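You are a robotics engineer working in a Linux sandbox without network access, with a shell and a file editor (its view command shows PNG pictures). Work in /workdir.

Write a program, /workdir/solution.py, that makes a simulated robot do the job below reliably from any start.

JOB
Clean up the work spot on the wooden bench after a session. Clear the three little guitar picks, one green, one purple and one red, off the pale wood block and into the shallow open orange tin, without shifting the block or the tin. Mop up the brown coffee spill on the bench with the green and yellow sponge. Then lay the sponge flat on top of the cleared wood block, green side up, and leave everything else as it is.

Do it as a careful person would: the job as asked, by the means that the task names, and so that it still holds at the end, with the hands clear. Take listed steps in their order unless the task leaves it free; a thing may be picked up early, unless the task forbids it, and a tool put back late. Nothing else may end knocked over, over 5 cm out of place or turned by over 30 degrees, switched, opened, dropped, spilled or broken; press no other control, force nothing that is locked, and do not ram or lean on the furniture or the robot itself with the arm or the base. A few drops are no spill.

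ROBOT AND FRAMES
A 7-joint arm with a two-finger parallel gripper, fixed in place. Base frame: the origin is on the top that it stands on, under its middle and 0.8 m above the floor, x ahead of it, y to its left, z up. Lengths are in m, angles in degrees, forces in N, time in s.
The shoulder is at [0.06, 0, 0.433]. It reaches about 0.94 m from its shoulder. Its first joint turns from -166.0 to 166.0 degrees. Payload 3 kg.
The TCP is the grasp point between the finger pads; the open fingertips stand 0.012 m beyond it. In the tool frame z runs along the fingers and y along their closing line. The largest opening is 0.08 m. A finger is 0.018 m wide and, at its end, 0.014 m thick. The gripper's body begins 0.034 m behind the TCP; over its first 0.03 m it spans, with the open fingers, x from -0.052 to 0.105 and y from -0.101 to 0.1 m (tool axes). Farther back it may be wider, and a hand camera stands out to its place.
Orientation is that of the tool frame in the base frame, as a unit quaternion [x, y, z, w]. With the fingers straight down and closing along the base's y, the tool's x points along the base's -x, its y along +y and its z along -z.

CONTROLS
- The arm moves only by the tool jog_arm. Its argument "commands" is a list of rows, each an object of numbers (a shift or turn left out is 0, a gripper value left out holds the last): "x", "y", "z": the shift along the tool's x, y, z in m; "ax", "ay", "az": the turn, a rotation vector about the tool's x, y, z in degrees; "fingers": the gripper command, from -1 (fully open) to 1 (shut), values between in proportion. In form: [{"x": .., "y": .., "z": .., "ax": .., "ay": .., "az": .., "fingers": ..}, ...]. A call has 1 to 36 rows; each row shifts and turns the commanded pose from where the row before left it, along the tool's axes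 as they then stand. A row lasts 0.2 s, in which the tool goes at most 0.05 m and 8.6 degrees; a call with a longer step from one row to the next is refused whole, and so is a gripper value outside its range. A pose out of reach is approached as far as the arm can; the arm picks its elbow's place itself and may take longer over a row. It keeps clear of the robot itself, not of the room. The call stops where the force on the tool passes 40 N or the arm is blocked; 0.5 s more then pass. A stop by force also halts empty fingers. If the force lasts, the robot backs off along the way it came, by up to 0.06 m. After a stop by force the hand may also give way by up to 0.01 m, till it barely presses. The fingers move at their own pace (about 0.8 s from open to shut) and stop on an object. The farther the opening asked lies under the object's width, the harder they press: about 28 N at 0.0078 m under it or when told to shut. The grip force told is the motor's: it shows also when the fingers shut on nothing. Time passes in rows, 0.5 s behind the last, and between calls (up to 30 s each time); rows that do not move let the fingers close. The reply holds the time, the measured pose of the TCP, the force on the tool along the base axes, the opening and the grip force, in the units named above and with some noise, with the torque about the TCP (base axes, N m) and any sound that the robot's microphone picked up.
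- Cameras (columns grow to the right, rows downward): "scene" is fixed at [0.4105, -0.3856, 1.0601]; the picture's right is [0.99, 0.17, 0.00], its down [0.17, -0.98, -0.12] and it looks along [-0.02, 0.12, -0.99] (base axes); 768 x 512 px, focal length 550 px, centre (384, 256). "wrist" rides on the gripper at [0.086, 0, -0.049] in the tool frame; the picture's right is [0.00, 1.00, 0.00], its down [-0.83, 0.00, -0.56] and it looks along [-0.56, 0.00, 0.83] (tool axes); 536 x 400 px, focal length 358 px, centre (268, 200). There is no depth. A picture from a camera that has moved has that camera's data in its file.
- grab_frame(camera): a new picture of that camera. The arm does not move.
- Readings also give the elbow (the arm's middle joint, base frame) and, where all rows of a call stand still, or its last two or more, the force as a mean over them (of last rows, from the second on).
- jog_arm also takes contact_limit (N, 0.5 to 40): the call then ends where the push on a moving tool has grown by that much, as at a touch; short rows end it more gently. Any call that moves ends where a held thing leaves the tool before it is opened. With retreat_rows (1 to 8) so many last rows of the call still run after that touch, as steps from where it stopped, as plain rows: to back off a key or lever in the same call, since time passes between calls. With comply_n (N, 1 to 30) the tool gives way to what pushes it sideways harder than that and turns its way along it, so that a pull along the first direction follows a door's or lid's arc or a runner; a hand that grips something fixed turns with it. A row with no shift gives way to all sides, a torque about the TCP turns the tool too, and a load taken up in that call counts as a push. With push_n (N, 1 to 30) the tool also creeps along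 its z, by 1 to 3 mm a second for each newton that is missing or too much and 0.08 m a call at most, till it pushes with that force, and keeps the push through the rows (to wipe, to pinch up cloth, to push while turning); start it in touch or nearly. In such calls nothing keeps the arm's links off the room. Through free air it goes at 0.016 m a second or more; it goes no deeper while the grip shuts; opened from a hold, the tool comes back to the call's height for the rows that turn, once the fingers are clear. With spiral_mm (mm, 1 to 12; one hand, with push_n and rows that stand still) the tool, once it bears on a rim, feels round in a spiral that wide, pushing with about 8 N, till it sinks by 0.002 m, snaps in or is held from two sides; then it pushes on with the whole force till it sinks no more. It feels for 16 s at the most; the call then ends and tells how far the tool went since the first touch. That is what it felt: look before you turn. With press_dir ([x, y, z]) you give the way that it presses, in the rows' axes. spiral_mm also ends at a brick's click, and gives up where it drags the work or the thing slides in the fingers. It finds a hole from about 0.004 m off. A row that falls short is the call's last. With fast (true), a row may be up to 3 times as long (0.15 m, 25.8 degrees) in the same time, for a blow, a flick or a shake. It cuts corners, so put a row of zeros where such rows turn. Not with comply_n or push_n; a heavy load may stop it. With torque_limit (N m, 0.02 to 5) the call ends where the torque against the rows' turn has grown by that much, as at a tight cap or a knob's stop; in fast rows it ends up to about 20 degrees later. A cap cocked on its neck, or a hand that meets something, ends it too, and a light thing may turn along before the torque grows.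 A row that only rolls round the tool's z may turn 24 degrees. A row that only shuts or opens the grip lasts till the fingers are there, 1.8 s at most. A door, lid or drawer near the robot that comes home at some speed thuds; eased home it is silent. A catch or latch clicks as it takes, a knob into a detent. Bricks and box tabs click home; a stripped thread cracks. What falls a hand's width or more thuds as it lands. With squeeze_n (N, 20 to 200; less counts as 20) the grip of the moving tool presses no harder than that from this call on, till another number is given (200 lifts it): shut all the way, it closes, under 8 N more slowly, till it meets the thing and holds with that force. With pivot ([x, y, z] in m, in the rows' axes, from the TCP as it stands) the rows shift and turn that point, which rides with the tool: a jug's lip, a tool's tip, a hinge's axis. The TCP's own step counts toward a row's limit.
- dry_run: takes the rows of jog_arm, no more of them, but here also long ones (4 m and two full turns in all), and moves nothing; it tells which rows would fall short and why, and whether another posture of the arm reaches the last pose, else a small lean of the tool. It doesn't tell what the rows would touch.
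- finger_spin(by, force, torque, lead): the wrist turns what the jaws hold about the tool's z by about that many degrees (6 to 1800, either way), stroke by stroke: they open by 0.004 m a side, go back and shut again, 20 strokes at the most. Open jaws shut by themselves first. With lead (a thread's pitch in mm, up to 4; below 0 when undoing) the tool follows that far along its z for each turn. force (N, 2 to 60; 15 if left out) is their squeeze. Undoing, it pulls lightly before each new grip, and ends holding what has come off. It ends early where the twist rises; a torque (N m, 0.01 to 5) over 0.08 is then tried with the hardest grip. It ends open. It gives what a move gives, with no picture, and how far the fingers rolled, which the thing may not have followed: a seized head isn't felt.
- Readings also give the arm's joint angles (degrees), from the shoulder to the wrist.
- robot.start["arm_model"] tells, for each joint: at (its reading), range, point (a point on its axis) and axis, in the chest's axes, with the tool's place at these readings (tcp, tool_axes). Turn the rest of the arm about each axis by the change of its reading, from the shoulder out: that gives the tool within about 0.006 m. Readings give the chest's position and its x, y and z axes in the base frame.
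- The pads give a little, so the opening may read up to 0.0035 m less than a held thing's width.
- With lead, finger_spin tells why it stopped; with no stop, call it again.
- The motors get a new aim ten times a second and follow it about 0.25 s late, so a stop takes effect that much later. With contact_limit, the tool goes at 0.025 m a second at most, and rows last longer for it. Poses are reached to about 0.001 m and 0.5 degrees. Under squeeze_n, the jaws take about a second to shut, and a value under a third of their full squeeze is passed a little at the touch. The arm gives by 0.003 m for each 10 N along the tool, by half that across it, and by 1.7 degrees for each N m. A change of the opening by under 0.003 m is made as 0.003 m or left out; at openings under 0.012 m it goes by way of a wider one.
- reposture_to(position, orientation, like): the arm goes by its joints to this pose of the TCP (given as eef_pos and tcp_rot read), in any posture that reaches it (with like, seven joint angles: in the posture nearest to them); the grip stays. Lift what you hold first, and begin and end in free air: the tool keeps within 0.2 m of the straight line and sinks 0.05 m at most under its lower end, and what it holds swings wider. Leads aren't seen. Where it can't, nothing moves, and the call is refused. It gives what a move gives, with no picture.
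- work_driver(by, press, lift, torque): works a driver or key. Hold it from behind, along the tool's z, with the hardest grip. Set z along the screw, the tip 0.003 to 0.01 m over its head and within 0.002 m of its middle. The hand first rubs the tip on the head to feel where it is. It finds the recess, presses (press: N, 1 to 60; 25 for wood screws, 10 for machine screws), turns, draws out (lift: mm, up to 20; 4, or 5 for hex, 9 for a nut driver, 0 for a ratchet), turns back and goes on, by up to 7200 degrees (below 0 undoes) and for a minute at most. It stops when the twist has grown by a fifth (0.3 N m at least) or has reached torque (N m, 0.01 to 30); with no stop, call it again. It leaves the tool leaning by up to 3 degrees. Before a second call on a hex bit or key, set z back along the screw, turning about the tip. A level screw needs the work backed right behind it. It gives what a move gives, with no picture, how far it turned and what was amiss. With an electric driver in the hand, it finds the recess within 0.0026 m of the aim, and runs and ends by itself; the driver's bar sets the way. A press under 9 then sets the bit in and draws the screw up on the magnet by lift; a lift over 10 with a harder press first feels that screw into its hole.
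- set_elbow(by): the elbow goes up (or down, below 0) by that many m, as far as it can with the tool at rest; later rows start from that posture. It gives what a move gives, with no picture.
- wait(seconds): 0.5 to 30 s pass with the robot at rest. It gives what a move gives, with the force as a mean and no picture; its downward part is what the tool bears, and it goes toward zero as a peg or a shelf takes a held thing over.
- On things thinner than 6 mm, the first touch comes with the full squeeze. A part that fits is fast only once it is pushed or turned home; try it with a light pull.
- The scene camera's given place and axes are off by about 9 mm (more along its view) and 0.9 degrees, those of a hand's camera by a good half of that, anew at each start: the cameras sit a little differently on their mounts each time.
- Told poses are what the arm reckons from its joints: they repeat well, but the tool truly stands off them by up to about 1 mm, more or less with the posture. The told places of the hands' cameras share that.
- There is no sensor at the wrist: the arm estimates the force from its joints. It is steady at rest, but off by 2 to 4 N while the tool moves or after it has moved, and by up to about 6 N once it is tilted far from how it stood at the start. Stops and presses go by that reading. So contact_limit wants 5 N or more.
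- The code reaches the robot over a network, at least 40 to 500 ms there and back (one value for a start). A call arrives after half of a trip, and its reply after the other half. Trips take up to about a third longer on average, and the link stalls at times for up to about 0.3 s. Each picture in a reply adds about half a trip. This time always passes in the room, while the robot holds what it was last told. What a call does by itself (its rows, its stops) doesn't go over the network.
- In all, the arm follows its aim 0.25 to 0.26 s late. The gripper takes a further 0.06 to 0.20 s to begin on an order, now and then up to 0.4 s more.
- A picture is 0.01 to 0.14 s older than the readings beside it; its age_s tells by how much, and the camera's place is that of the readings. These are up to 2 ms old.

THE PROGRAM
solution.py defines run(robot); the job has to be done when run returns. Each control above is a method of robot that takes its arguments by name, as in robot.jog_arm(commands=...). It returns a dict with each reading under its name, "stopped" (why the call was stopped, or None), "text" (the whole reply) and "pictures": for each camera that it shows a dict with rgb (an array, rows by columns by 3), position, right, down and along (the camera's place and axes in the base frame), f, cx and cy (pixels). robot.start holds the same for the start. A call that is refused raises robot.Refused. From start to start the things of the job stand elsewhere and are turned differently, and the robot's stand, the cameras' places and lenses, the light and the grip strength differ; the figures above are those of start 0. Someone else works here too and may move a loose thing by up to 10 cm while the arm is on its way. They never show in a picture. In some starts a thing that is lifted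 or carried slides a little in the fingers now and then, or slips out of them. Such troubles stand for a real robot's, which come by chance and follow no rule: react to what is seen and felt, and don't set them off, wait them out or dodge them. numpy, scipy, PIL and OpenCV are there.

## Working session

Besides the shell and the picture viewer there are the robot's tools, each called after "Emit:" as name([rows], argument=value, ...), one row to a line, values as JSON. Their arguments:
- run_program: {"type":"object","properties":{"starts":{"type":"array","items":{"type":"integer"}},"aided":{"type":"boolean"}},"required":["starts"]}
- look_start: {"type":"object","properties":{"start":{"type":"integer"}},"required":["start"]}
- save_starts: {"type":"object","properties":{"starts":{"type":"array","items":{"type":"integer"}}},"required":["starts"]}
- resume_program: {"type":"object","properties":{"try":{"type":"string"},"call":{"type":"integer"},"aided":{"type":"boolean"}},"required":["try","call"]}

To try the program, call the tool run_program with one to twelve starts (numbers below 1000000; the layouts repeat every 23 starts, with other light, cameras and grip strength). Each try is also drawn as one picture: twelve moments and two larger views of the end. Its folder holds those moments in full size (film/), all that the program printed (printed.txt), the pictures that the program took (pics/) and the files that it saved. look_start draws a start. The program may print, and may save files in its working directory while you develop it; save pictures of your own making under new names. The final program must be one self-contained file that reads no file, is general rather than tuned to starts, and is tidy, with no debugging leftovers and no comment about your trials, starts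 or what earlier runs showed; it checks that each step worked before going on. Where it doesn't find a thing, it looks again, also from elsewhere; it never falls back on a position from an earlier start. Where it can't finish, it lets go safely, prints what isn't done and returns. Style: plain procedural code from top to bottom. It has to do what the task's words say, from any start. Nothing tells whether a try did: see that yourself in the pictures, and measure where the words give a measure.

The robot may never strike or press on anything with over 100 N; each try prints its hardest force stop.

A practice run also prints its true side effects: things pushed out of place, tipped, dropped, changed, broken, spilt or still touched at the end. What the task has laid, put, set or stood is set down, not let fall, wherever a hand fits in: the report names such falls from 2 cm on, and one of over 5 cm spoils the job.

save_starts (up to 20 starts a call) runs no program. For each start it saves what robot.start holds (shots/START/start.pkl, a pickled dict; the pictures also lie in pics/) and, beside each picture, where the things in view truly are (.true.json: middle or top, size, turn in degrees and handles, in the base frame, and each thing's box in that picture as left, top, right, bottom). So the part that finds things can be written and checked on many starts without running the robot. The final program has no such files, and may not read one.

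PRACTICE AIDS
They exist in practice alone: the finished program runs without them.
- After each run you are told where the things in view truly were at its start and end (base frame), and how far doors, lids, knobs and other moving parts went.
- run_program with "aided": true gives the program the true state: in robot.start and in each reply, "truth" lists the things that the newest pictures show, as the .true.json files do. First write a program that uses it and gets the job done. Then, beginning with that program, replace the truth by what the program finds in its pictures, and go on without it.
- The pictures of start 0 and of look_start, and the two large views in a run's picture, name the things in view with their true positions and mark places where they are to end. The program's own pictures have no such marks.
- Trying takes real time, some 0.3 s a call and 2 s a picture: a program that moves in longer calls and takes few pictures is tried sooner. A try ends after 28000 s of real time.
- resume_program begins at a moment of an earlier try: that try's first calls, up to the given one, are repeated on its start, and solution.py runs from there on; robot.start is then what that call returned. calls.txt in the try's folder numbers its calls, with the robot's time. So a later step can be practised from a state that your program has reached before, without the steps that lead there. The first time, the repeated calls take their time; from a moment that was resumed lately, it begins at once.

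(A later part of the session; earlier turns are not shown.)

```bash
cd /workdir/work; ls; cat build.sh; wc -l p1_head.py p2_see.py p3_move.py p4_job.py; cat p1_head.py
```

```text
blockdata.py
build.sh
data6.py
dev_tail.py
e1.py
e2.py
e3.py
e4.py
ed.py
ends.py
exp_drag.py
exp_tail.py
final.py
inject.py
lay.py
lg.sh
lib0.py
mont.py
moves.py
o.png
o5.png
old
p1_head.py
p2_see.py
p3_move.py
p4_job.py
pics.py
pinches.py
rect.py
sheet.py
sheet0.png
sheet1.png
sheet2.png
sheet3.png
spills.py
summ.py
t_ax.py
t_bare.py
t_bench.py
t_blk.py
t_blk2.py
t_bow.py
t_box.py
t_cal.py
t_d.py
t_hand.py
t_ov.py
t_plan.py
t_plan2.py
t_plate.py
t_plate2.py
t_rel.py
t_scene.py
t_st.py
t_tin.py
t_wrist.py
tin.pkl
tindata.py
#!/bin/bash
# build.sh [final | "python lines for injection"]
cd /workdir/work
cat p1_head.py p2_see.py p3_move.py p4_job.py > final.py
if [ "$1" = final ]; then cp final.py ../solution.py; else cat final.py dev_tail.py > ../solution.py
  if [ -n "$1" ]; then cat inject.py >> ../solution.py; echo "$1" >> ../solution.py; fi; fi
python3 -m py_compile ../solution.py && wc -l final.py
   62 p1_head.py
  396 p2_see.py
  427 p3_move.py
  659 p4_job.py
 1544 total
"""Put three guitar picks into a tin, mop up a spill and lay the sponge on the wood block.

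Lengths are in m and angles in degrees, in the robot's base frame; the bench top is z = 0.
"""
import itertools
import re

import cv2
import numpy as np
from scipy import ndimage
from scipy.optimize import least_squares
from scipy.spatial.transform import Rotation

# The things of the job: length, width, height.
BLOCK = (0.160, 0.060, 0.045)
TIN = (0.095, 0.078, 0.020)
SPONGE = (0.090, 0.060, 0.032)
BLOCK_FACE = (0.155, 0.055, 0.045)      # the block up to its rounded edges
SCOURER = 0.007                         # thickness of the sponge's green layer
TIN_FLOOR = 0.004
TIN_WALL = 0.003
PICK_THICKNESS = 0.0015
PICK_NARROWEST = 0.0244                 # across one of its long flanks
PICK_OUTLINE = 0.001 * np.array([(0, -17.45), (7.25, -9.6), (13, 4.05), (10.9, 10.05),
                                 (0, 12.55), (-10.9, 10.05), (-13, 4.05), (-7.25, -9.6)])
PICK_COLOURS = ("green", "purple", "red")
WOOD_TINT = np.array([0.21, 0.27])      # log(red / green) and log(green / blue)
CLEAR_EDGES = 5.3                       # the least score of edges that are taken for the block

# The robot.
SHOULDER = np.array([0.06, 0.0, 0.433])
UPPER_ARM, FOREARM = 0.3266, 0.3928
UPPER_ARM_KINK, FOREARM_KINK = 14.63, 12.13     # by which they slant, as the elbow is set off
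WRIST_BACK, WRIST_ASIDE = 0.207, 0.088  # from the TCP to the middle of the wrist
FINGERTIP = 0.0123                      # beyond the TCP
OPEN = 0.08
CAMERA_AHEAD, CAMERA_ABOVE = 0.086, 0.049
FINGER_ROW, FINGER_GAP = 308, slice(150, 385)   # where the fingers show to the hand's camera
SLIP = "held thing left"
STAND = (0.358, 0.358, 0.10)            # the plate that the arm is bolted to
STAND_PLACE = {"xy": np.array([-0.031, 0.036]), "yaw": 0.0, "z": 0.0}

# The shelf that runs along the back of the bench.
SHELF_DISTANCE, SHELF_HEIGHT = 0.39, 0.43   # from the arm's first joint, and over the bench

# How the work is done.
HIGH = 0.28                             # a height of the TCP that clears all on the bench
DRAWN_IN = 0.31                         # a radius at which the arm can turn freely
# Heights over the tin's floor, pitches and rolls at which a pick may be let go.
PLAIN_RELEASES = ((0.002, 0.009, 0.017), (0, -12, 15, 25, 35), (0,))
CRAMPED_RELEASES = ((0.009, 0.017, 0.026, 0.034), (-35, -25, 15, 30, 45), (0, -12, 12))
SPONGE_HOLD = 0.024                     # the TCP's height over the sponge's underside
SPONGE_SQUEEZED = 0.034
SPONGE_PITCHES = (0, 15, 25, -12)
MAP_CORNER, MAP_CELL, MAP_COUNT = np.array([-0.5, -1.0]), 0.01, (200, 160)
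MAP_LEVELS = (0.0, 0.015, 0.03, 0.045, 0.06, 0.08, 0.10, 0.13, 0.17, 0.23)


class Unfinished(Exception):
    """A step can't be completed."""
```

```bash
cd /workdir/work; cat p2_see.py
```

```text
# ---------------------------------------------------------------- plane geometry

def turn2(angle):
    c, s = np.cos(np.radians(angle)), np.sin(np.radians(angle))
    return np.array([[c, -s], [s, c]])


def towards(angle):
    return np.stack([np.cos(np.radians(angle)), np.sin(np.radians(angle))], -1)


def heading(vector):
    return np.degrees(np.arctan2(vector[..., 1], vector[..., 0]))


def distance(one, other):
    return np.linalg.norm(np.asarray(one)[..., :2] - np.asarray(other)[..., :2], axis=-1)


def wrap(angle, period=360.0):
    return (angle + period / 2) % period - period / 2


def at_height(points, z):
    points = np.asarray(points, float)
    return np.concatenate([points[..., :2], np.full(points.shape[:-1] + (1,), z)], -1)


def in_frame(thing, points):
    """Points in the axes of a thing, which is a dict with its middle "xy" and its "yaw"."""
    return (np.asarray(points)[..., :2] - thing["xy"]) @ turn2(thing["yaw"])


def from_frame(thing, points):
    return np.asarray(points) @ turn2(thing["yaw"]).T + thing["xy"]


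def corners(thing, size, margin=0.0):
    half = np.array(size[:2]) / 2 + margin
    return from_frame(thing, np.array([(-1, -1), (1, -1), (1, 1), (-1, 1)]) * half)


def outside(thing, size, points):
    """How far points lie outside a thing's rectangle; below 0 within it."""
    return (np.abs(in_frame(thing, points)) - np.array(size[:2]) / 2).max(-1)


def grid(*axes):
    return np.stack(np.meshgrid(*axes), -1).reshape(-1, len(axes))


def box_points(*ranges, spacing=0.017):
    return grid(*(np.linspace(low, high, int(np.ceil((high - low) / spacing)) + 1)
                  for low, high in ranges))


def sides_of(outline):
    """A convex, anticlockwise outline's outward normals and its sides' distances from 0."""
    sides = np.roll(outline, -1, 0) - outline
    normals = np.stack([sides[:, 1], -sides[:, 0]], 1) / np.linalg.norm(sides, axis=1)[:, None]
    return normals, (normals * outline).sum(1)


def outside_outline(outline, points):
    normals, distances = sides_of(outline)
    return (np.asarray(points)[..., :2] @ normals.T - distances).max(-1)


def area_of(outline):
    return cv2.contourArea(np.float32(outline * 1000)) / 1e6


def middle_of(outline):
    moments = cv2.moments(np.float32(outline * 1000))
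    return np.array([moments["m10"], moments["m01"]]) / max(moments["m00"], 1e-9) / 1000


# ---------------------------------------------------------------- pictures

def make_view(picture):
    """A picture as tint (two log colour ratios) and log brightness, with its camera."""
    logs = np.log(cv2.GaussianBlur(np.float32(picture["rgb"]), (0, 0), 0.9) + 4)
    tint = np.dstack([logs[..., 0] - logs[..., 1], logs[..., 1] - logs[..., 2]])
    light = logs.mean(2)
    woody = (np.linalg.norm(tint - WOOD_TINT, axis=2) < 0.17) & (light > 3.0)
    wood = np.median(tint[woody], 0) if woody.mean() > 0.05 else WOOD_TINT
    eye = np.array(picture["position"], float)
    axes = np.array([picture["right"], picture["down"], picture["along"]], float)
    return {"tint": np.float32(tint - wood), "light": light, "shown": np.ones(light.shape, bool),
            "told": (eye, axes), "eye": eye, "axes": axes, "f": picture["f"],
            "centre": np.array([picture["cx"], picture["cy"]]) - 0.5}


def remount(view, mount):
    """The view with its camera shifted (m) and turned (rad) in the camera's own axes."""
    eye, axes = view["told"]
    return dict(view, eye=eye + mount[:3] @ axes,
                axes=Rotation.from_rotvec(mount[3:]).as_matrix() @ axes)


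def to_pixels(view, points):
    local = (np.asarray(points) - view["eye"]) @ view["axes"].T
    return view["centre"] + view["f"] * local[..., :2] / np.maximum(local[..., 2:], 1e-3)


def to_plane(view, pixels, z):
    rays = at_height((np.asarray(pixels, float) - view["centre"]) / view["f"], 1.0) @ view["axes"]
    return view["eye"][:2] + rays[..., :2] * (z - view["eye"][2]) / np.minimum(rays[..., 2:], -1e-3)


def sample(view, image, points):
    """The image's values where the points show in it; 0 for points beyond its borders."""
    pixels = np.clip(np.round(to_pixels(view, points)), -1, 9999).astype(int)
    rows, columns = image.shape[:2]
    inside = (pixels >= 0).all(-1) & (pixels < (columns, rows)).all(-1)
    values = image[np.clip(pixels[..., 1], 0, rows - 1), np.clip(pixels[..., 0], 0, columns - 1)]
    values[~inside] = 0
    return values


def top_down(view, image, frame, z, half, step):
    """The image as seen from above, on the level z around a frame; rows run along its y."""
    count = 2 * int(round(half / step)) + 1
    cells = np.float32([(0, 0), (1, 0), (1, 1), (0, 1)]) * 10 + count // 2
    pixels = to_pixels(view, at_height(from_frame(frame, (cells - count // 2) * step), z))
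    warp = cv2.getPerspectiveTransform(cells, np.float32(pixels))
    return cv2.warpPerspective(np.float32(image), warp, (count, count),
                               flags=cv2.INTER_LINEAR | cv2.WARP_INVERSE_MAP)


def steepness(image):
    return np.sqrt(sum(cv2.Sobel(image, cv2.CV_32F, *way, scale=1 / 8) ** 2
                       for way in ((1, 0), (0, 1))).sum(2))


def patches(view, mask, z, least_area, gap=3):
    """The mask's patches with their outlines on the level z; "cut" if partly out of sight."""
    mask = mask & view["shown"]
    joined = cv2.morphologyEx(np.uint8(mask), cv2.MORPH_CLOSE, np.ones((gap, gap)))
    inner = ndimage.binary_erosion(view["shown"], iterations=gap)
    found = []
    for contour in cv2.findContours(joined, cv2.RETR_EXTERNAL, cv2.CHAIN_APPROX_NONE)[0]:
        outline = to_plane(view, contour[:, 0], z)
        own = inner[contour[:, 0, 1], contour[:, 0, 0]]
        if own.sum() < 8 or area_of(outline) < least_area:
            continue
        inside = cv2.drawContours(np.zeros_like(joined), [contour], 0, 1, -1) > 0
        middle, sides, yaw = cv2.minAreaRect(np.float32(outline * 1000))
        found.append({"xy": np.array(middle) / 1000, "yaw": yaw, "length": max(sides) / 1000,
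                      "area": area_of(outline), "outline": outline, "border": contour[own, 0],
                      "cut": not own.all(), "tint": np.median(view["tint"][inside & mask], 0)})
    return found


def bare_wood(view):
    """The mask of the large, even areas of bench or floor."""
    image = cv2.GaussianBlur(np.dstack([view["tint"], view["light"] * 0.3]), (0, 0), 1.6)
    even = (steepness(image) < 0.016) & (np.linalg.norm(image[..., :2], axis=2) < 0.3)
    labels, _ = ndimage.label(ndimage.binary_opening(even & view["shown"], np.ones((5, 5))))
    sizes = np.bincount(labels.ravel())
    tints = [np.bincount(labels.ravel(), image[..., part].ravel()) / sizes for part in (0, 1)]
    woody = (sizes > 2500) & (np.hypot(*tints) < 0.14) | (sizes > 20000)
    return ndimage.binary_closing(woody[labels] & (labels > 0), np.ones((7, 7)))


# ---------------------------------------------------------------- finding things in a picture

def fit_silhouette(view, patch, size, low, high):
    """The pose of a box whose part between two levels shows as the patch."""
    pixels = patch["border"][::max(1, len(patch["border"]) // 150)]
    layers = np.array([to_plane(view, pixels, z) for z in np.linspace(low, high, 3)])
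    grain = max(0.001, np.linalg.norm(at_height(patch["xy"], high) - view["eye"]) / view["f"])

    def misses(guess):
        return outside({"xy": guess[:2] * grain, "yaw": guess[2]}, size, layers).min(0) / grain

    middle = middle_of(layers[1]) / grain
    fit = min((least_squares(misses, [*middle, patch["yaw"] + turn], loss="soft_l1", max_nfev=40)
               for turn in (0, 90)), key=lambda fit: fit.cost)
    filled = min(1.0, patch["area"] / (0.9 * size[0] * size[1]))
    return {"xy": fit.x[:2] * grain, "yaw": fit.x[2], "z": high - size[2], "cut": patch["cut"],
            "misfit": np.mean(np.abs(fit.fun)) + (1 if patch["cut"] else 8) * (1 - filled)}


def best_fit(fits):
    return min((fit for fit in fits if fit["misfit"] < 3), key=lambda fit: fit["misfit"], default=None)


def see_sponge(view):
    """The sponge by its green face, on the bench or on the block."""
    red, yellow = view["tint"].transpose(2, 0, 1)
    fits = []
    for top in (SPONGE[2], SPONGE[2] + BLOCK[2]):
        for patch in patches(view, (red < -0.36) & (yellow > -0.35), top, 0.002):
            if patch["tint"][1] > -0.2 and patch["length"] < 0.15:
                fits.append(fit_silhouette(view, patch, SPONGE, top - SCOURER, top))
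    return best_fit(fits)


def see_tin(view):
    red, yellow = view["tint"].transpose(2, 0, 1)
    fits = []
    for orange in ((red > 0.2) & (yellow > -0.35), (red > 0.24) & (yellow < red - 0.08)):
        for patch in patches(view, orange, TIN[2], 0.003):
            if -0.52 < patch["tint"][1] - patch["tint"][0] < 0 and patch["length"] < 0.15:
                fits.append(fit_silhouette(view, patch, TIN, 0.0, TIN[2]))
    return best_fit(fits)


def see_spill(view):
    """The brown, dark, puddle-sized patch with bare wood around it."""
    red, yellow = view["tint"].transpose(2, 0, 1)
    brown = (red > 0.08) & (yellow > 0.1) & (red + yellow > 0.33)
    brown &= (yellow > red - 0.15) | (view["light"] < 2.9)
    bare = bare_wood(view)
    best, best_score = None, 0.0
    for patch in patches(view, brown, 0.0, 0.001, gap=9):
        hull = cv2.convexHull(np.float32(patch["outline"]))[:, 0].astype(float)
        spokes = patch["outline"] - patch["xy"]
        spokes *= 1 + 0.016 / np.linalg.norm(spokes, axis=1, keepdims=True).clip(0.005)
        ring = at_height(patch["xy"] + spokes, 0.0)
        ring = ring[sample(view, view["shown"], ring)]
        if patch["length"] > 0.13 or len(ring) < 20 or patch["tint"][1] < patch["tint"][0] - 0.26:
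            continue
        around = np.mean(sample(view, bare, ring))
        darker = (np.median(sample(view, view["light"], ring))
                  - np.median(sample(view, view["light"], at_height(patch["outline"], 0.0))))
        if around > 0.55 and darker > 0.2 and around * patch["area"] > best_score:
            best, best_score = dict(patch, outline=hull, z=0.0), around * patch["area"]
    return best


def see_stain(view, spill):
    """The area at the spill's place that is still browner and darker than the wood around it."""
    span = np.arange(-spill["length"], spill["length"], 0.002)
    points = at_height(spill["xy"] + grid(span, span), 0.0)
    points = points[sample(view, view["shown"], points)]
    apart = outside_outline(spill["outline"], points)
    image = cv2.GaussianBlur(np.dstack([view["tint"], view["light"]]), (0, 0), 2)
    red, yellow, light = sample(view, image, points).T
    ring = (apart > 0.008) & (apart < 0.03) & (np.hypot(red, yellow) < 0.25)
    if ring.sum() < 50:
        return 0.0
    browner = (red + yellow > np.percentile((red + yellow)[ring], 85) + 0.12) & (yellow > red - 0.1)
    stained = browner & (red > 0) & (light < np.median(light[ring])) & (apart < 0.004)
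    return stained.sum() * 0.002 ** 2


def even_regions(view, limit):
    """Labels of the areas of even tint, each grown up to the steepest change around it."""
    tint = cv2.GaussianBlur(view["tint"], (0, 0), 0.9)
    labels, _ = ndimage.label(ndimage.binary_opening(steepness(tint) < limit, np.ones((2, 2))))
    grown = np.int32(labels)
    nearest = ndimage.distance_transform_edt(labels == 0, return_distances=False, return_indices=True)
    grown = grown[tuple(nearest)]
    means = np.stack([ndimage.mean(tint[..., c], labels, np.arange(labels.max() + 1)) for c in (0, 1)], 1)
    for _ in range(3):
        for shift in ((0, 1), (1, 0), (0, -1), (-1, 0)):
            other = np.roll(grown, shift, (0, 1))
            rows, columns = np.nonzero((other != grown) & (labels == 0))
            own, near = (np.linalg.norm(tint[rows, columns] - means[g[rows, columns]], axis=1)
                         for g in (grown, other))
            grown[rows[near < own], columns[near < own]] = other[rows[near < own], columns[near < own]]
    return grown, np.bincount(labels.ravel()), means


def pick_colour(tint):
    hue = heading(tint) % 360
    if np.linalg.norm(tint) < 0.16 or 0 < hue < 135:
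        return None
    return "green" if hue < 245 else "purple" if hue < 291 else "red"


def fit_pick(view, pixels):
    """A pick's outline fitted to a region's border: its place, and its height by its size."""
    level = BLOCK[2] + PICK_THICKNESS / 2
    points = to_plane(view, pixels, level)
    middle, drop = middle_of(points), view["eye"][2] - level
    flank = (middle - view["eye"][:2]) * PICK_THICKNESS / drop / 2
    normals, distances = sides_of(PICK_OUTLINE)

    def misses(guess):
        turned = normals @ turn2(guess[2]).T
        return ((points - middle - guess[:2] / 1000) @ turned.T - np.abs(turned @ flank)
                - distances * guess[3]).max(1) * 1000

    scale = np.sqrt(area_of(points) / area_of(PICK_OUTLINE))
    guesses = [np.array([0, 0, yaw, scale]) for yaw in range(0, 360, 10)]
    guesses.sort(key=lambda guess: np.std(misses(guess)))
    fit = min((least_squares(misses, guess, loss="cauchy", f_scale=0.3, x_scale=[1, 1, 5, 0.05],
                             max_nfev=25) for guess in guesses[:4]), key=lambda fit: fit.cost)
    scale = max(fit.x[3], 0.1)
    return {"pixel": to_pixels(view, at_height(middle + fit.x[:2] / 1000, level)), "yaw": fit.x[2],
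            "z": view["eye"][2] - drop / scale, "misfit": np.mean(np.abs(fit.fun)) / scale,
            "whole": np.mean(fit.fun > -0.6 * scale)}


def see_picks(view, rough=False):
    """The pick-shaped patches of the picks' colours; rough lets less exact shapes pass."""
    found = []
    for limit in (0.022, 0.04, 0.07):
        labels, core_sizes, tints = even_regions(view, limit)
        for label, box in enumerate(ndimage.find_objects(labels), 1):
            colour = pick_colour(tints[label])
            if box is None or colour is None or core_sizes[label] < 8:
                continue
            region = ndimage.binary_fill_holes(labels[box] == label)
            fine = cv2.resize(np.uint8(region), None, fx=4, fy=4, interpolation=cv2.INTER_NEAREST)
            border = max(cv2.findContours(fine, cv2.RETR_EXTERNAL, cv2.CHAIN_APPROX_NONE)[0], key=len)
            pixels = (border[::max(1, len(border) // 120), 0] - 1.5) / 4 + (box[1].start, box[0].start)
            points = to_plane(view, pixels, BLOCK[2] / 2)
            sides = cv2.minAreaRect(np.float32(points * 1000))[1]
            if not (0.00022 < area_of(points) < 0.0016 and max(sides) < 1.6 * min(sides)):
                continue
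            ring = at_height(middle_of(points) + 0.026 * towards(np.arange(0, 360, 15)), BLOCK[2] / 2)
            on_wood = np.mean(np.linalg.norm(sample(view, view["tint"], ring), axis=1) < 0.2) > 0.4
            if rough and not on_wood:
                continue
            pick = fit_pick(view, pixels)
            if pick["misfit"] < (1.6 if rough else 0.75):
                found.append(dict(pick, colour=colour, on_wood=on_wood))
    picks = []
    for pick in sorted(found, key=lambda pick: pick["misfit"]):
        pick["xy"] = to_plane(view, pick["pixel"], BLOCK[2])
        if all(np.linalg.norm(pick["xy"] - other["xy"]) > 0.008 for other in picks):
            picks.append(pick)
    return picks


def colours_in_tin(view, tin):
    """The picks' colours that show on the tin's floor, where picks may cover each other."""
    half, step = TIN[0] / 2, 0.001
    tint = top_down(view, view["tint"], tin, TIN_FLOOR, half, step)
    inner = top_down(view, view["shown"], tin, TIN_FLOOR, half, step) > 0.99
    along, across = np.meshgrid(*[np.abs(np.linspace(-half, half, len(tint)))] * 2)
    inner &= (along < TIN[0] / 2 - 0.006) & (across < TIN[1] / 2 - 0.006)
    if not inner.any():
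        return set()
    red, yellow = tint.transpose(2, 0, 1)
    redder, yellower = (tint - np.median(tint[inner], 0)).transpose(2, 0, 1)
    masks = {"green": (red < -0.2) & (yellow > -0.2),
             "purple": (yellow < -0.3) & (yellower < -0.25) & (redder < -0.15) & (red > -0.15),
             "red": (yellow < -0.05) & (redder > 0.12) & (redder - yellower > 0.35)}
    return {colour for colour, mask in masks.items()
            if ndimage.binary_opening(mask & inner, np.ones((4, 4))).sum() > 40}


def edge_scores(view, frame, half, step):
    """For each place around the frame: how well the picture shows the block's edges there."""
    length, width, height = BLOCK_FACE
    wood = view["shown"] & (np.linalg.norm(view["tint"], axis=2) < 0.35)
    stack = np.dstack([view["tint"] * 1.5, view["light"], ndimage.binary_erosion(wood, iterations=3)])
    spots = np.arange(-int(round(half / step)), int(round(half / step)) + 1) * step
    eye = in_frame(frame, view["eye"])
    total = 0.0
    for z in (height - 0.001, 0.0):
        image = top_down(view, stack, frame, z, half, step)
        valid = cv2.erode(np.float32(image[..., 3] > 0.99), np.ones((3, 3)))
        for axis, reach, side in ((0, length / 2, width), (1, width / 2, length)):
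            slope = cv2.Sobel(image[..., :3], cv2.CV_32F, 1 - axis, axis, scale=0.002 / 8 / step)
            slope = np.clip(slope, -0.15, 0.15) * valid[..., None]
            parts = int(np.ceil(side / 0.06))
            span = (side - 0.008) / parts / step
            window = (1, int(span) | 1) if axis == 0 else (int(span) | 1, 1)
            line = np.tanh(np.linalg.norm(cv2.blur(slope, window), axis=2) / 0.06)
            for sign in (-1, 1):
                facing = sign * (eye[axis] - spots) > reach if z == 0 else np.ones(len(spots))
                for part in range(parts):
                    shift = np.array([sign * reach / step, (part - (parts - 1) / 2) * span])
                    shift = shift if axis == 0 else shift[::-1]
                    moved = cv2.warpAffine(line, np.float32([[1, 0, -shift[0]], [0, 1, -shift[1]]]),
                                           line.shape)
                    total = total + moved * (facing[None, :] if axis == 0 else facing[:, None])
    return total, spots


def fit_block(views, guess, reach, turn, allowed=None):
    """The pose within reach and turn of the guess at which the views best show the block's edges."""
    best = dict(guess)
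    for step, yaw_step in ((0.002, 3.0), (0.001, 1.0)):
        start, best = best, dict(best, score=-1.0)
        for yaw in start["yaw"] + np.arange(-turn, turn + 0.1, yaw_step):
            frame = {"xy": start["xy"], "yaw": yaw}
            results = [edge_scores(view, frame, reach + BLOCK[0] / 2 + 0.008, step) for view in views]
            scores = (sum(result[0] for result in results) / len(views)).ravel()
            places = from_frame(frame, grid(results[0][1], results[0][1]))
            near = np.flatnonzero(np.linalg.norm(places - start["xy"], axis=1) <= reach)
            if allowed is not None:
                near = near[allowed(places[near], yaw)]
            if len(near) and scores[near].max() > best["score"]:
                index = near[np.argmax(scores[near])]
                best = {"xy": places[index], "yaw": yaw, "z": 0.0, "score": scores[index]}
        reach, turn = 0.004, 2.0
    return best
```

```bash
cd /workdir/work; cat p3_move.py
```

```text
# ---------------------------------------------------------------- the arm's reach and room
# A pose is [x, y, z, yaw, pitch, roll]. Yaw is the heading of the hand's camera side, pitch
# lifts that side, so that the fingers point towards it, and roll leans them along their closing line.

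def make_poses(xy, z, yaw, pitch=0.0, roll=0.0):
    xy = np.asarray(xy, float)
    return np.stack(np.broadcast_arrays(xy[..., 0], xy[..., 1], z, yaw, pitch, roll), -1)


def tool_axes(poses):
    angles = np.reshape(poses, (-1, 6))[:, 3:] * (1, -1, -1) + (0, 0, 180)
    axes = Rotation.from_euler("ZYX", angles, degrees=True).as_matrix()
    return axes.reshape(np.shape(poses)[:-1] + (3, 3))


def shifted(poses, by):
    return poses + (*by, 0, 0, 0, 0)


def raised(poses, by):
    return poses + (0, 0, by, 0, 0, 0)


def to_polar(poses):
    """Bearing and radius about the first joint, height, twist of the wrist, pitch and roll."""
    polar = np.array(poses, float)
    polar[..., 0], polar[..., 1] = heading(poses[..., :2] - SHOULDER[:2]), distance(poses, SHOULDER)
    polar[..., 3] = (poses[..., 3] - polar[..., 0] - 45) % 360 + 45
    return polar


def from_polar(polar):
    poses = np.array(polar, float)
    poses[..., :2] = SHOULDER[:2] + polar[..., 1:2] * towards(polar[..., 0])
    poses[..., 3] += polar[..., 0]
    return poses


def corner_angle(side, other_side, opposite):
    cosine = (side ** 2 + other_side ** 2 - opposite ** 2) / (2 * side * other_side)
    return np.degrees(np.arccos(np.clip(cosine, -1, 1)))


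def lean_of(twist, pitch, roll):
    """How far the fingers point away from the first joint, round it, and down."""
    twist, pitch, roll = np.radians(twist), np.radians(pitch), np.radians(roll)
    ahead, beside = np.sin(pitch) * np.cos(roll), np.sin(roll)
    return (ahead * np.cos(twist) + beside * np.sin(twist),
            ahead * np.sin(twist) - beside * np.cos(twist), np.cos(pitch) * np.cos(roll))


def arm_shape(radius, z, twist, pitch, roll):
    """With the elbow upright: the wrist's radius and span from the shoulder, and joints 2, 4, 6."""
    out, aside, level = lean_of(twist, pitch, roll)
    offset = WRIST_ASIDE / np.sqrt(1 - out ** 2)
    back = WRIST_BACK - offset * out
    wrist_out = np.hypot(radius - offset - back * out, back * aside)
    wrist_up = z + back * level - SHOULDER[2]
    span = np.hypot(wrist_out, wrist_up)
    at_shoulder = corner_angle(UPPER_ARM, span, FOREARM)
    second = np.degrees(np.arctan2(wrist_out, wrist_up)) - at_shoulder - UPPER_ARM_KINK
    fourth = at_shoulder + corner_angle(FOREARM, span, UPPER_ARM) + UPPER_ARM_KINK + FOREARM_KINK
    sixth = 180 - second - fourth - np.degrees(np.arctan2(out, level))
    return wrist_out, span, second, fourth, sixth


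def radius_works(job, bearing, radius, z, twist, pitch, roll):
    """Whether the arm's joints stay within their limits, and the arm clear of the shelf."""
    wrist_out, span, second, _, sixth = arm_shape(radius, z, twist, pitch, roll)
    works = (span > 0.23) & (span < 0.712) & (second < 97) & (sixth > -31) & (radius > 0.16)
    if job["along_bench"] is None:
        return works
    # The last joint's housing stands over the hand, and the forearm ends to the left of the wrist.
    housing = radius - WRIST_BACK * lean_of(twist, pitch, roll)[0]
    along, across = np.moveaxis(towards(bearing - job["along_bench"]), -1, 0)
    sideways = np.maximum(np.abs(housing * across), np.abs(wrist_out * across + 0.09 * along))
    return works & ((sideways + 0.06 < SHELF_DISTANCE) | (z + WRIST_BACK + 0.1 < SHELF_HEIGHT))


def reachable(job, poses):
    bearing, radius, z, twist, pitch, roll = np.moveaxis(to_polar(poses), -1, 0)
    aside = np.degrees(np.arcsin(np.abs(lean_of(twist, pitch, roll)[1])))
    return (radius_works(job, bearing, radius, z, twist, pitch, roll) & (twist > 75) & (twist < 378)
            & (aside <= np.interp(radius, (0.3, 0.45), (13, 30))))


def into_reach(job, polar):
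    """Polar poses, each moved in or out as little as it takes to be reachable."""
    bearing, radius, *rest = polar.T[..., None]
    radii = np.hstack([radius, np.tile(np.arange(0.16, 0.9, 0.002), (len(polar), 1))])
    works = radius_works(job, bearing, radii, *rest)
    nearest = np.where(works, np.abs(radii - radius), 9).argmin(1)
    return np.column_stack([bearing, radii[np.arange(len(polar)), nearest], *rest])


def above(job, pose, by):
    """The reachable pose that is that much higher."""
    return from_polar(into_reach(job, to_polar(raised(pose, by)[None])))[0]


def body_points():
    """The gripper's body, its camera and the wrist above them, in the tool's axes."""
    return np.vstack([box_points((-0.028, 0.028), (-0.101, 0.101), (-0.066, -0.034)),
                      box_points((-0.052, 0.036), (-0.04, 0.04), (-0.066, -0.034)),
                      box_points((0.06, 0.108), (-0.022, 0.022), (-0.082, -0.034)),
                      box_points((-0.055, 0.055), (-0.06, 0.06), (-0.2, -0.1), spacing=0.04)])


def finger_points(opening):
    one = box_points((-0.009, 0.009), (opening / 2, opening / 2 + 0.014), (0.0, FINGERTIP), spacing=0.007)
    return np.vstack([one, one * (1, -1, 1)])


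def finger_roots(opening):
    one = box_points((-0.0105, 0.0105), (opening / 2, opening / 2 + 0.024), (-0.03, -0.03),
                     spacing=0.008)
    return np.vstack([one, one * (1, -1, 1)])


def place_points(poses, points):
    return poses[:, None, :3] + points @ tool_axes(poses).transpose(0, 2, 1)


def known_boxes(job):
    boxes = {"stand": (STAND_PLACE, STAND), "block": (job["block"], BLOCK),
             "tin": (job["tin"], TIN), "sponge": (job["sponge"], SPONGE)}
    return {name: box for name, box in boxes.items() if box[0] is not None}


def map_cells():
    return MAP_CORNER + grid(np.arange(MAP_COUNT[1]), np.arange(MAP_COUNT[0])) * MAP_CELL


def note_free_space(job, view):
    """Lower the map of heights wherever the view looks through to the bare bench."""
    bare = bare_wood(dict(view, shown=view["shown"] & ~view.get("arm", np.False_)))
    cells, heights = map_cells(), job["heights"]
    for level in MAP_LEVELS:
        free = sample(view, bare, at_height(cells, level))
        heights[free] = np.minimum(heights[free], level)


def doubtful_heights(job):
    """How high things may stand at each cell of the map, leaving out the known ones."""
    cells, heights = map_cells(), job["heights"].copy()
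    for thing, size in known_boxes(job).values():
        heights[outside(thing, size, cells) < 0.02] = 0.0
    if job["spill"] is not None:
        heights[distance(cells, job["spill"]["xy"]) < job["spill"]["length"] / 2 + 0.015] = 0.0
    return heights.reshape(MAP_COUNT)


def clashes(job, poses, points, margin, ignore=()):
    """For each pose: whether the tool's points meet a known thing, and their risk with others."""
    heights, hits, risks = doubtful_heights(job), [], []
    for start in range(0, len(poses), 500):
        placed = place_points(poses[start:start + 500], points)
        hit = np.zeros(placed.shape[:2], bool)
        for name, (thing, size) in known_boxes(job).items():
            if name not in ignore:
                low = placed[..., 2] < thing["z"] + size[2] + margin * 0.6
                hit[low] |= outside(thing, size, placed[low]) < margin
        cell = np.round((placed[..., :2] - MAP_CORNER) / MAP_CELL).astype(int)
        cell = np.clip(cell, 0, np.array(MAP_COUNT[::-1]) - 1)
        depth = heights[cell[..., 1], cell[..., 0]] - np.maximum(placed[..., 2], 0)
        hits.append(hit.any(1))
        risks.append(np.clip(depth / 0.01, 0, 1).sum(1))
    return np.concatenate(hits), np.concatenate(risks)


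def rate_poses(job, poses, lower_parts, ignore=(), lift=0.035, margin=0.005):
    """The cost of working at each pose; infinite if it's out of reach or a thing is in the way."""
    costs = np.full(len(poses), np.inf)
    index = np.flatnonzero(reachable(job, poses) & reachable(job, raised(poses, lift)))
    if len(index):
        body_hit, body_risk = clashes(job, poses[index], body_points(), 1.6 * margin, ("sponge",))
        lower_hit, lower_risk = clashes(job, poses[index], lower_parts, margin, ignore)
        costs[index] = np.where(body_hit | lower_hit, np.inf, np.sqrt(body_risk + lower_risk))
    return costs


def turning_cost(job, poses):
    return np.abs(to_polar(poses)[..., 3] - to_polar(job["pose"])[3]) / 200


# ---------------------------------------------------------------- moving

def is_gripping(job):
    return job["reading"]["gripper_force"] > 2.0


def take_reading(job, reading):
    """Note the tool's pose, and the place at which the fingers lose what they hold."""
    rotation = Rotation.from_quat(reading["tcp_rot"])
    yaw, down, over = rotation.as_euler("ZYX", degrees=True)
    job["reading"] = reading
    job["pose"] = np.array([*reading["eef_pos"], yaw, -down, wrap(180 - over)])
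    if job["held"] is not None and not is_gripping(job):
        job["held"], job["left_at"] = None, job["pose"][:2].copy()
    return reading


def is_at(job, pose, higher):
    """Whether the tool is at the pose, or no more than that much over it."""
    return distance(job["pose"], pose) < 0.005 and job["pose"][2] < pose[2] + higher


def set_opening(job, opening):
    job["opening"] = opening
    take_reading(job, job["robot"].jog_arm(commands=[{"fingers": float(1 - 2 * opening / OPEN)}]))


def make_rows(job, path, step):
    """Rows from the measured pose through the path, and for each the pose that it heads for."""
    position, axes, rows, aims = job["pose"][:3], tool_axes(job["pose"]), [], []
    for aim, pose in enumerate(path):
        turn = Rotation.from_matrix(axes.T @ tool_axes(pose)).as_rotvec(degrees=True)
        shift = pose[:3] - position
        count = max(1, int(np.ceil(max(np.linalg.norm(shift) / step, np.linalg.norm(turn) / 8.4))))
        for _ in range(count):
            values = (*(shift / count) @ axes, *turn / count)
            rows.append(dict(zip(("x", "y", "z", "ax", "ay", "az"), map(float, values))))
            aims.append(aim)
            axes = axes @ Rotation.from_rotvec(turn / count, degrees=True).as_matrix()
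        position = pose[:3]
    return rows, aims


def follow(job, path, step=0.045, **touch):
    """Move the tool through the poses; returns why it stopped short, or None."""
    for _ in range(12):
        rows, aims = make_rows(job, path, step)
        for first in range(0, len(rows), 36):
            reading = job["robot"].jog_arm(commands=rows[first:first + 36], **touch)
            stopped = take_reading(job, reading)["stopped"]
            if stopped:
                break
        # A call also stops where a held thing is lost, or just shifts in the fingers.
        if not stopped or SLIP not in stopped or touch and not is_gripping(job):
            break
        row = re.search(r"row (\d+)", stopped)
        path = path[aims[min(first + int(row.group(1)) if row else first, len(aims) - 1)]:]
    return stopped


def move(job, path, step=0.045):
    """Move through free air."""
    if len(path) and follow(job, path, step):
        raise Unfinished("the arm was stopped on its way")


def hop(job, pose):
    """Go by the joints to a pose near by, and so keep the elbow upright and the wrist unwound."""
    bearing, radius, z, twist, pitch, roll = to_polar(pose)
    _, _, second, fourth, sixth = arm_shape(radius, z, twist, pitch, roll)
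    posture = np.array([bearing, second, 0, fourth, 0, sixth, 180 - twist])
    orientation = Rotation.from_matrix(tool_axes(pose)).as_quat()
    for _ in range(8):
        try:
            reading = job["robot"].reposture_to(
                position=pose[:3].tolist(), orientation=orientation.tolist(), like=posture.tolist())
        except job["robot"].Refused:
            return move(job, [pose])
        stopped = take_reading(job, reading)["stopped"]
        if not stopped:
            return
        if SLIP not in stopped:
            break
    raise Unfinished("the arm was stopped on its way")


def touch_down(job, pose, lowest, step):
    """Lower the tool from the pose till it touches; tells whether it did."""
    bottom = raised(pose, lowest - pose[2])
    stopped = follow(job, [pose, bottom], step, contact_limit=5)
    return bool(stopped) and SLIP not in stopped


def rise(job, by):
    move(job, [above(job, job["pose"], by)], step=0.025)


def route(job, goal, cruise):
    """Three legs of poses: up to the cruising height, round the first joint, down to the goal."""
    stops = to_polar(np.array([job["pose"], job["pose"], goal, goal]))
    stops[1:3, 2] = cruise
    if abs(stops[3, 3] - stops[0, 3]) > 30:
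        stops[1:3, 4:] = 0.0
    stops[1:3] = into_reach(job, stops[1:3])
    legs = []
    for one, other in zip(stops, stops[1:]):
        bearing, radius, z, twist, pitch, roll = other - one
        length = np.linalg.norm([np.radians(bearing) * max(one[1], other[1]), radius, z])
        turn = max(np.linalg.norm([bearing + twist, pitch, roll]), abs(twist) / 1.5)
        count = int(np.ceil(max(length / 0.04, turn / 8) - 0.03))
        legs.append(from_polar(into_reach(job, np.linspace(one, other, count + 1)[1:])))
    return legs


def carried_points(job):
    fingers = finger_points(job["opening"])
    return fingers if job["held"] is None else np.vstack([fingers, job["held"]["points"]])


def travel(job, goal):
    """Go to the pose on the lowest route that is seen to be clear."""
    lowest = max(job["pose"][2], goal[2])
    heights = [lowest, *np.arange(lowest + 0.025, HIGH, 0.03), max(lowest, HIGH)]
    points = np.vstack([body_points(), carried_points(job)])
    points = np.vstack([points, points + (0, 0, 0.012)])
    routes, costs = [route(job, goal, height) for height in heights], []
    for height, legs in zip(heights, routes):
        hit, risk = clashes(job, np.vstack([*legs, goal]), points, 0.01)
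        costs.append(50 * hit.sum() + risk.sum() + (height - lowest) / 0.05)
    up, across, down = routes[int(np.argmin(costs))]
    move(job, up)
    for pose in across[::-4][::-1]:
        hop(job, pose)
    move(job, down)


def swing_to(job, bearing, radius, twist=180):
    """Go to a place high over the bench, turning about the first joint at the smaller radius."""
    start = to_polar(job["pose"])
    corner = (start[0], radius) if radius < start[1] else (bearing, start[1])
    for place, turned in ((corner, start[3]), ((bearing, radius), twist)):
        travel(job, from_polar(make_poses(place, HIGH, turned)))


# ---------------------------------------------------------------- looking

def wrist_view(job, picture):
    """The view of the hand's camera, without the fingers and what they hold."""
    view, top = remount(make_view(picture), job["mount"]), FINGER_ROW
    if job["held"] is not None:
        held = place_points(job["pose"][None], job["held"]["points"] + (0.008, 0, 0))
        top = int(np.clip(to_pixels(view, held)[..., 1].min(), 80, top))
    view["shown"][top:] = False
    if job["opening"] == OPEN:
        view["shown"][top:, FINGER_GAP] = True
    return view


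def scene_view(job, picture, reading):
    """The view of the fixed camera, with a generous mask of the arm."""
    view, tcp = make_view(picture), np.array(reading["eef_pos"])
    joints = [at_height(SHOULDER, STAND[2]), SHOULDER, reading["elbow"], tcp + (0, 0, WRIST_BACK), tcp + (0, 0, 0.05)]
    arm = np.zeros(view["shown"].shape, np.uint8)
    for point in np.vstack([np.linspace(one, other, 10) for one, other in zip(joints, joints[1:])]):
        depth = max((point - view["eye"]) @ view["axes"][2], 0.05)
        middle = np.clip(to_pixels(view, point), -5000, 5000).astype(int)
        cv2.circle(arm, tuple(map(int, middle)), int(view["f"] * 0.13 / depth), 1, -1)
    return dict(view, eye=view["eye"] + job["scene_shift"], arm=arm > 0)


def look(job, camera="wrist"):
    picture = job["robot"].grab_frame(camera=camera)["pictures"][camera]
    view = wrist_view(job, picture) if camera == "wrist" else scene_view(job, picture, job["reading"])
    if job["calibrated"]:
        note_free_space(job, view)
    return view


def look_at(job, xy, level, height, twists=None, slant=32.0):
    """A picture of a place by the hand's camera, from that high over its level if there is room."""
    if twists is None:
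        twists = np.append(np.arange(90, 361, 15), np.clip(to_polar(job["pose"])[3], 80, 370))
    heights = np.arange(height, max(height, HIGH - level) + 0.02, 0.04)
    twists, heights = grid(twists, heights if job["calibrated"] else [height]).T
    yaws, drops = heading(xy - SHOULDER[:2]) + twists, heights + CAMERA_ABOVE
    places = xy + (drops * np.tan(np.radians(slant)) - CAMERA_AHEAD)[:, None] * towards(yaws)
    polar = into_reach(job, to_polar(make_poses(places, level + heights, yaws)))
    polar[:, 3] = np.clip(polar[:, 3], 78, 375)
    poses = from_polar(polar)
    sight = poses[:, :2] + CAMERA_AHEAD * towards(poses[:, 3]) - xy
    ahead, aside = (np.degrees(np.arctan2((sight * towards(poses[:, 3] + turn)).sum(1), drops))
                    for turn in (0, 90))
    hit, risk = clashes(job, poses, np.vstack([body_points(), carried_points(job)]), 0.01)
    costs = np.minimum(((ahead - slant) / 8) ** 2 + (aside / 20) ** 2, 25) + turning_cost(job, poses)
    costs += 50 * hit + 2 * risk * job["calibrated"] + (heights - height) / 0.02
    travel(job, poses[np.argmin(costs)])
    return look(job)


def far_views(job, last_seen):
    """Views to search in, each taken when it is asked for: ever more of the bench."""
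    if last_seen is not None:
        yield look_at(job, last_seen, 0.0, 0.24)
    yield look(job, "scene")
    middle = heading(job["scene_middle"] - SHOULDER[:2])
    for bearing in np.clip((middle - 75, middle + 75), -100, 100):
        swing_to(job, bearing, DRAWN_IN)
        yield look(job, "scene")
    for twist, turns in ((180, (60, 20, -20, -60)), (360, (-50, 0, 50))):
        for bearing in np.clip(middle + np.array(turns), -100, 100):
            swing_to(job, bearing, DRAWN_IN, twist)
            yield look(job)


def look_closely(job, see, thing):
    """The thing as seen whole and from near by, with that view; None if it isn't there."""
    for height in (0.13, 0.15, 0.19):
        view = look_at(job, thing["xy"], thing["z"], height)
        aim, thing = thing["xy"], see(view)
        if thing is None:
            return None
        if not thing["cut"] and distance(thing["xy"], aim) < 0.04:
            break
    return dict(thing, view=view)


def find(job, name, see):
    """Find a thing anew: where it was last seen, else by searching the bench."""
    last = job[name]
    found = look_closely(job, see, last) if last is not None else None
    if found is None:
        for view in far_views(job, last["xy"] if last is not None else None):
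            glimpse = see(view)
            found = look_closely(job, see, dict(glimpse, z=0.0)) if glimpse is not None else None
            if found is not None:
                break
        else:
            raise Unfinished(f"the {name} wasn't found")
    job[name] = found
    return found
```

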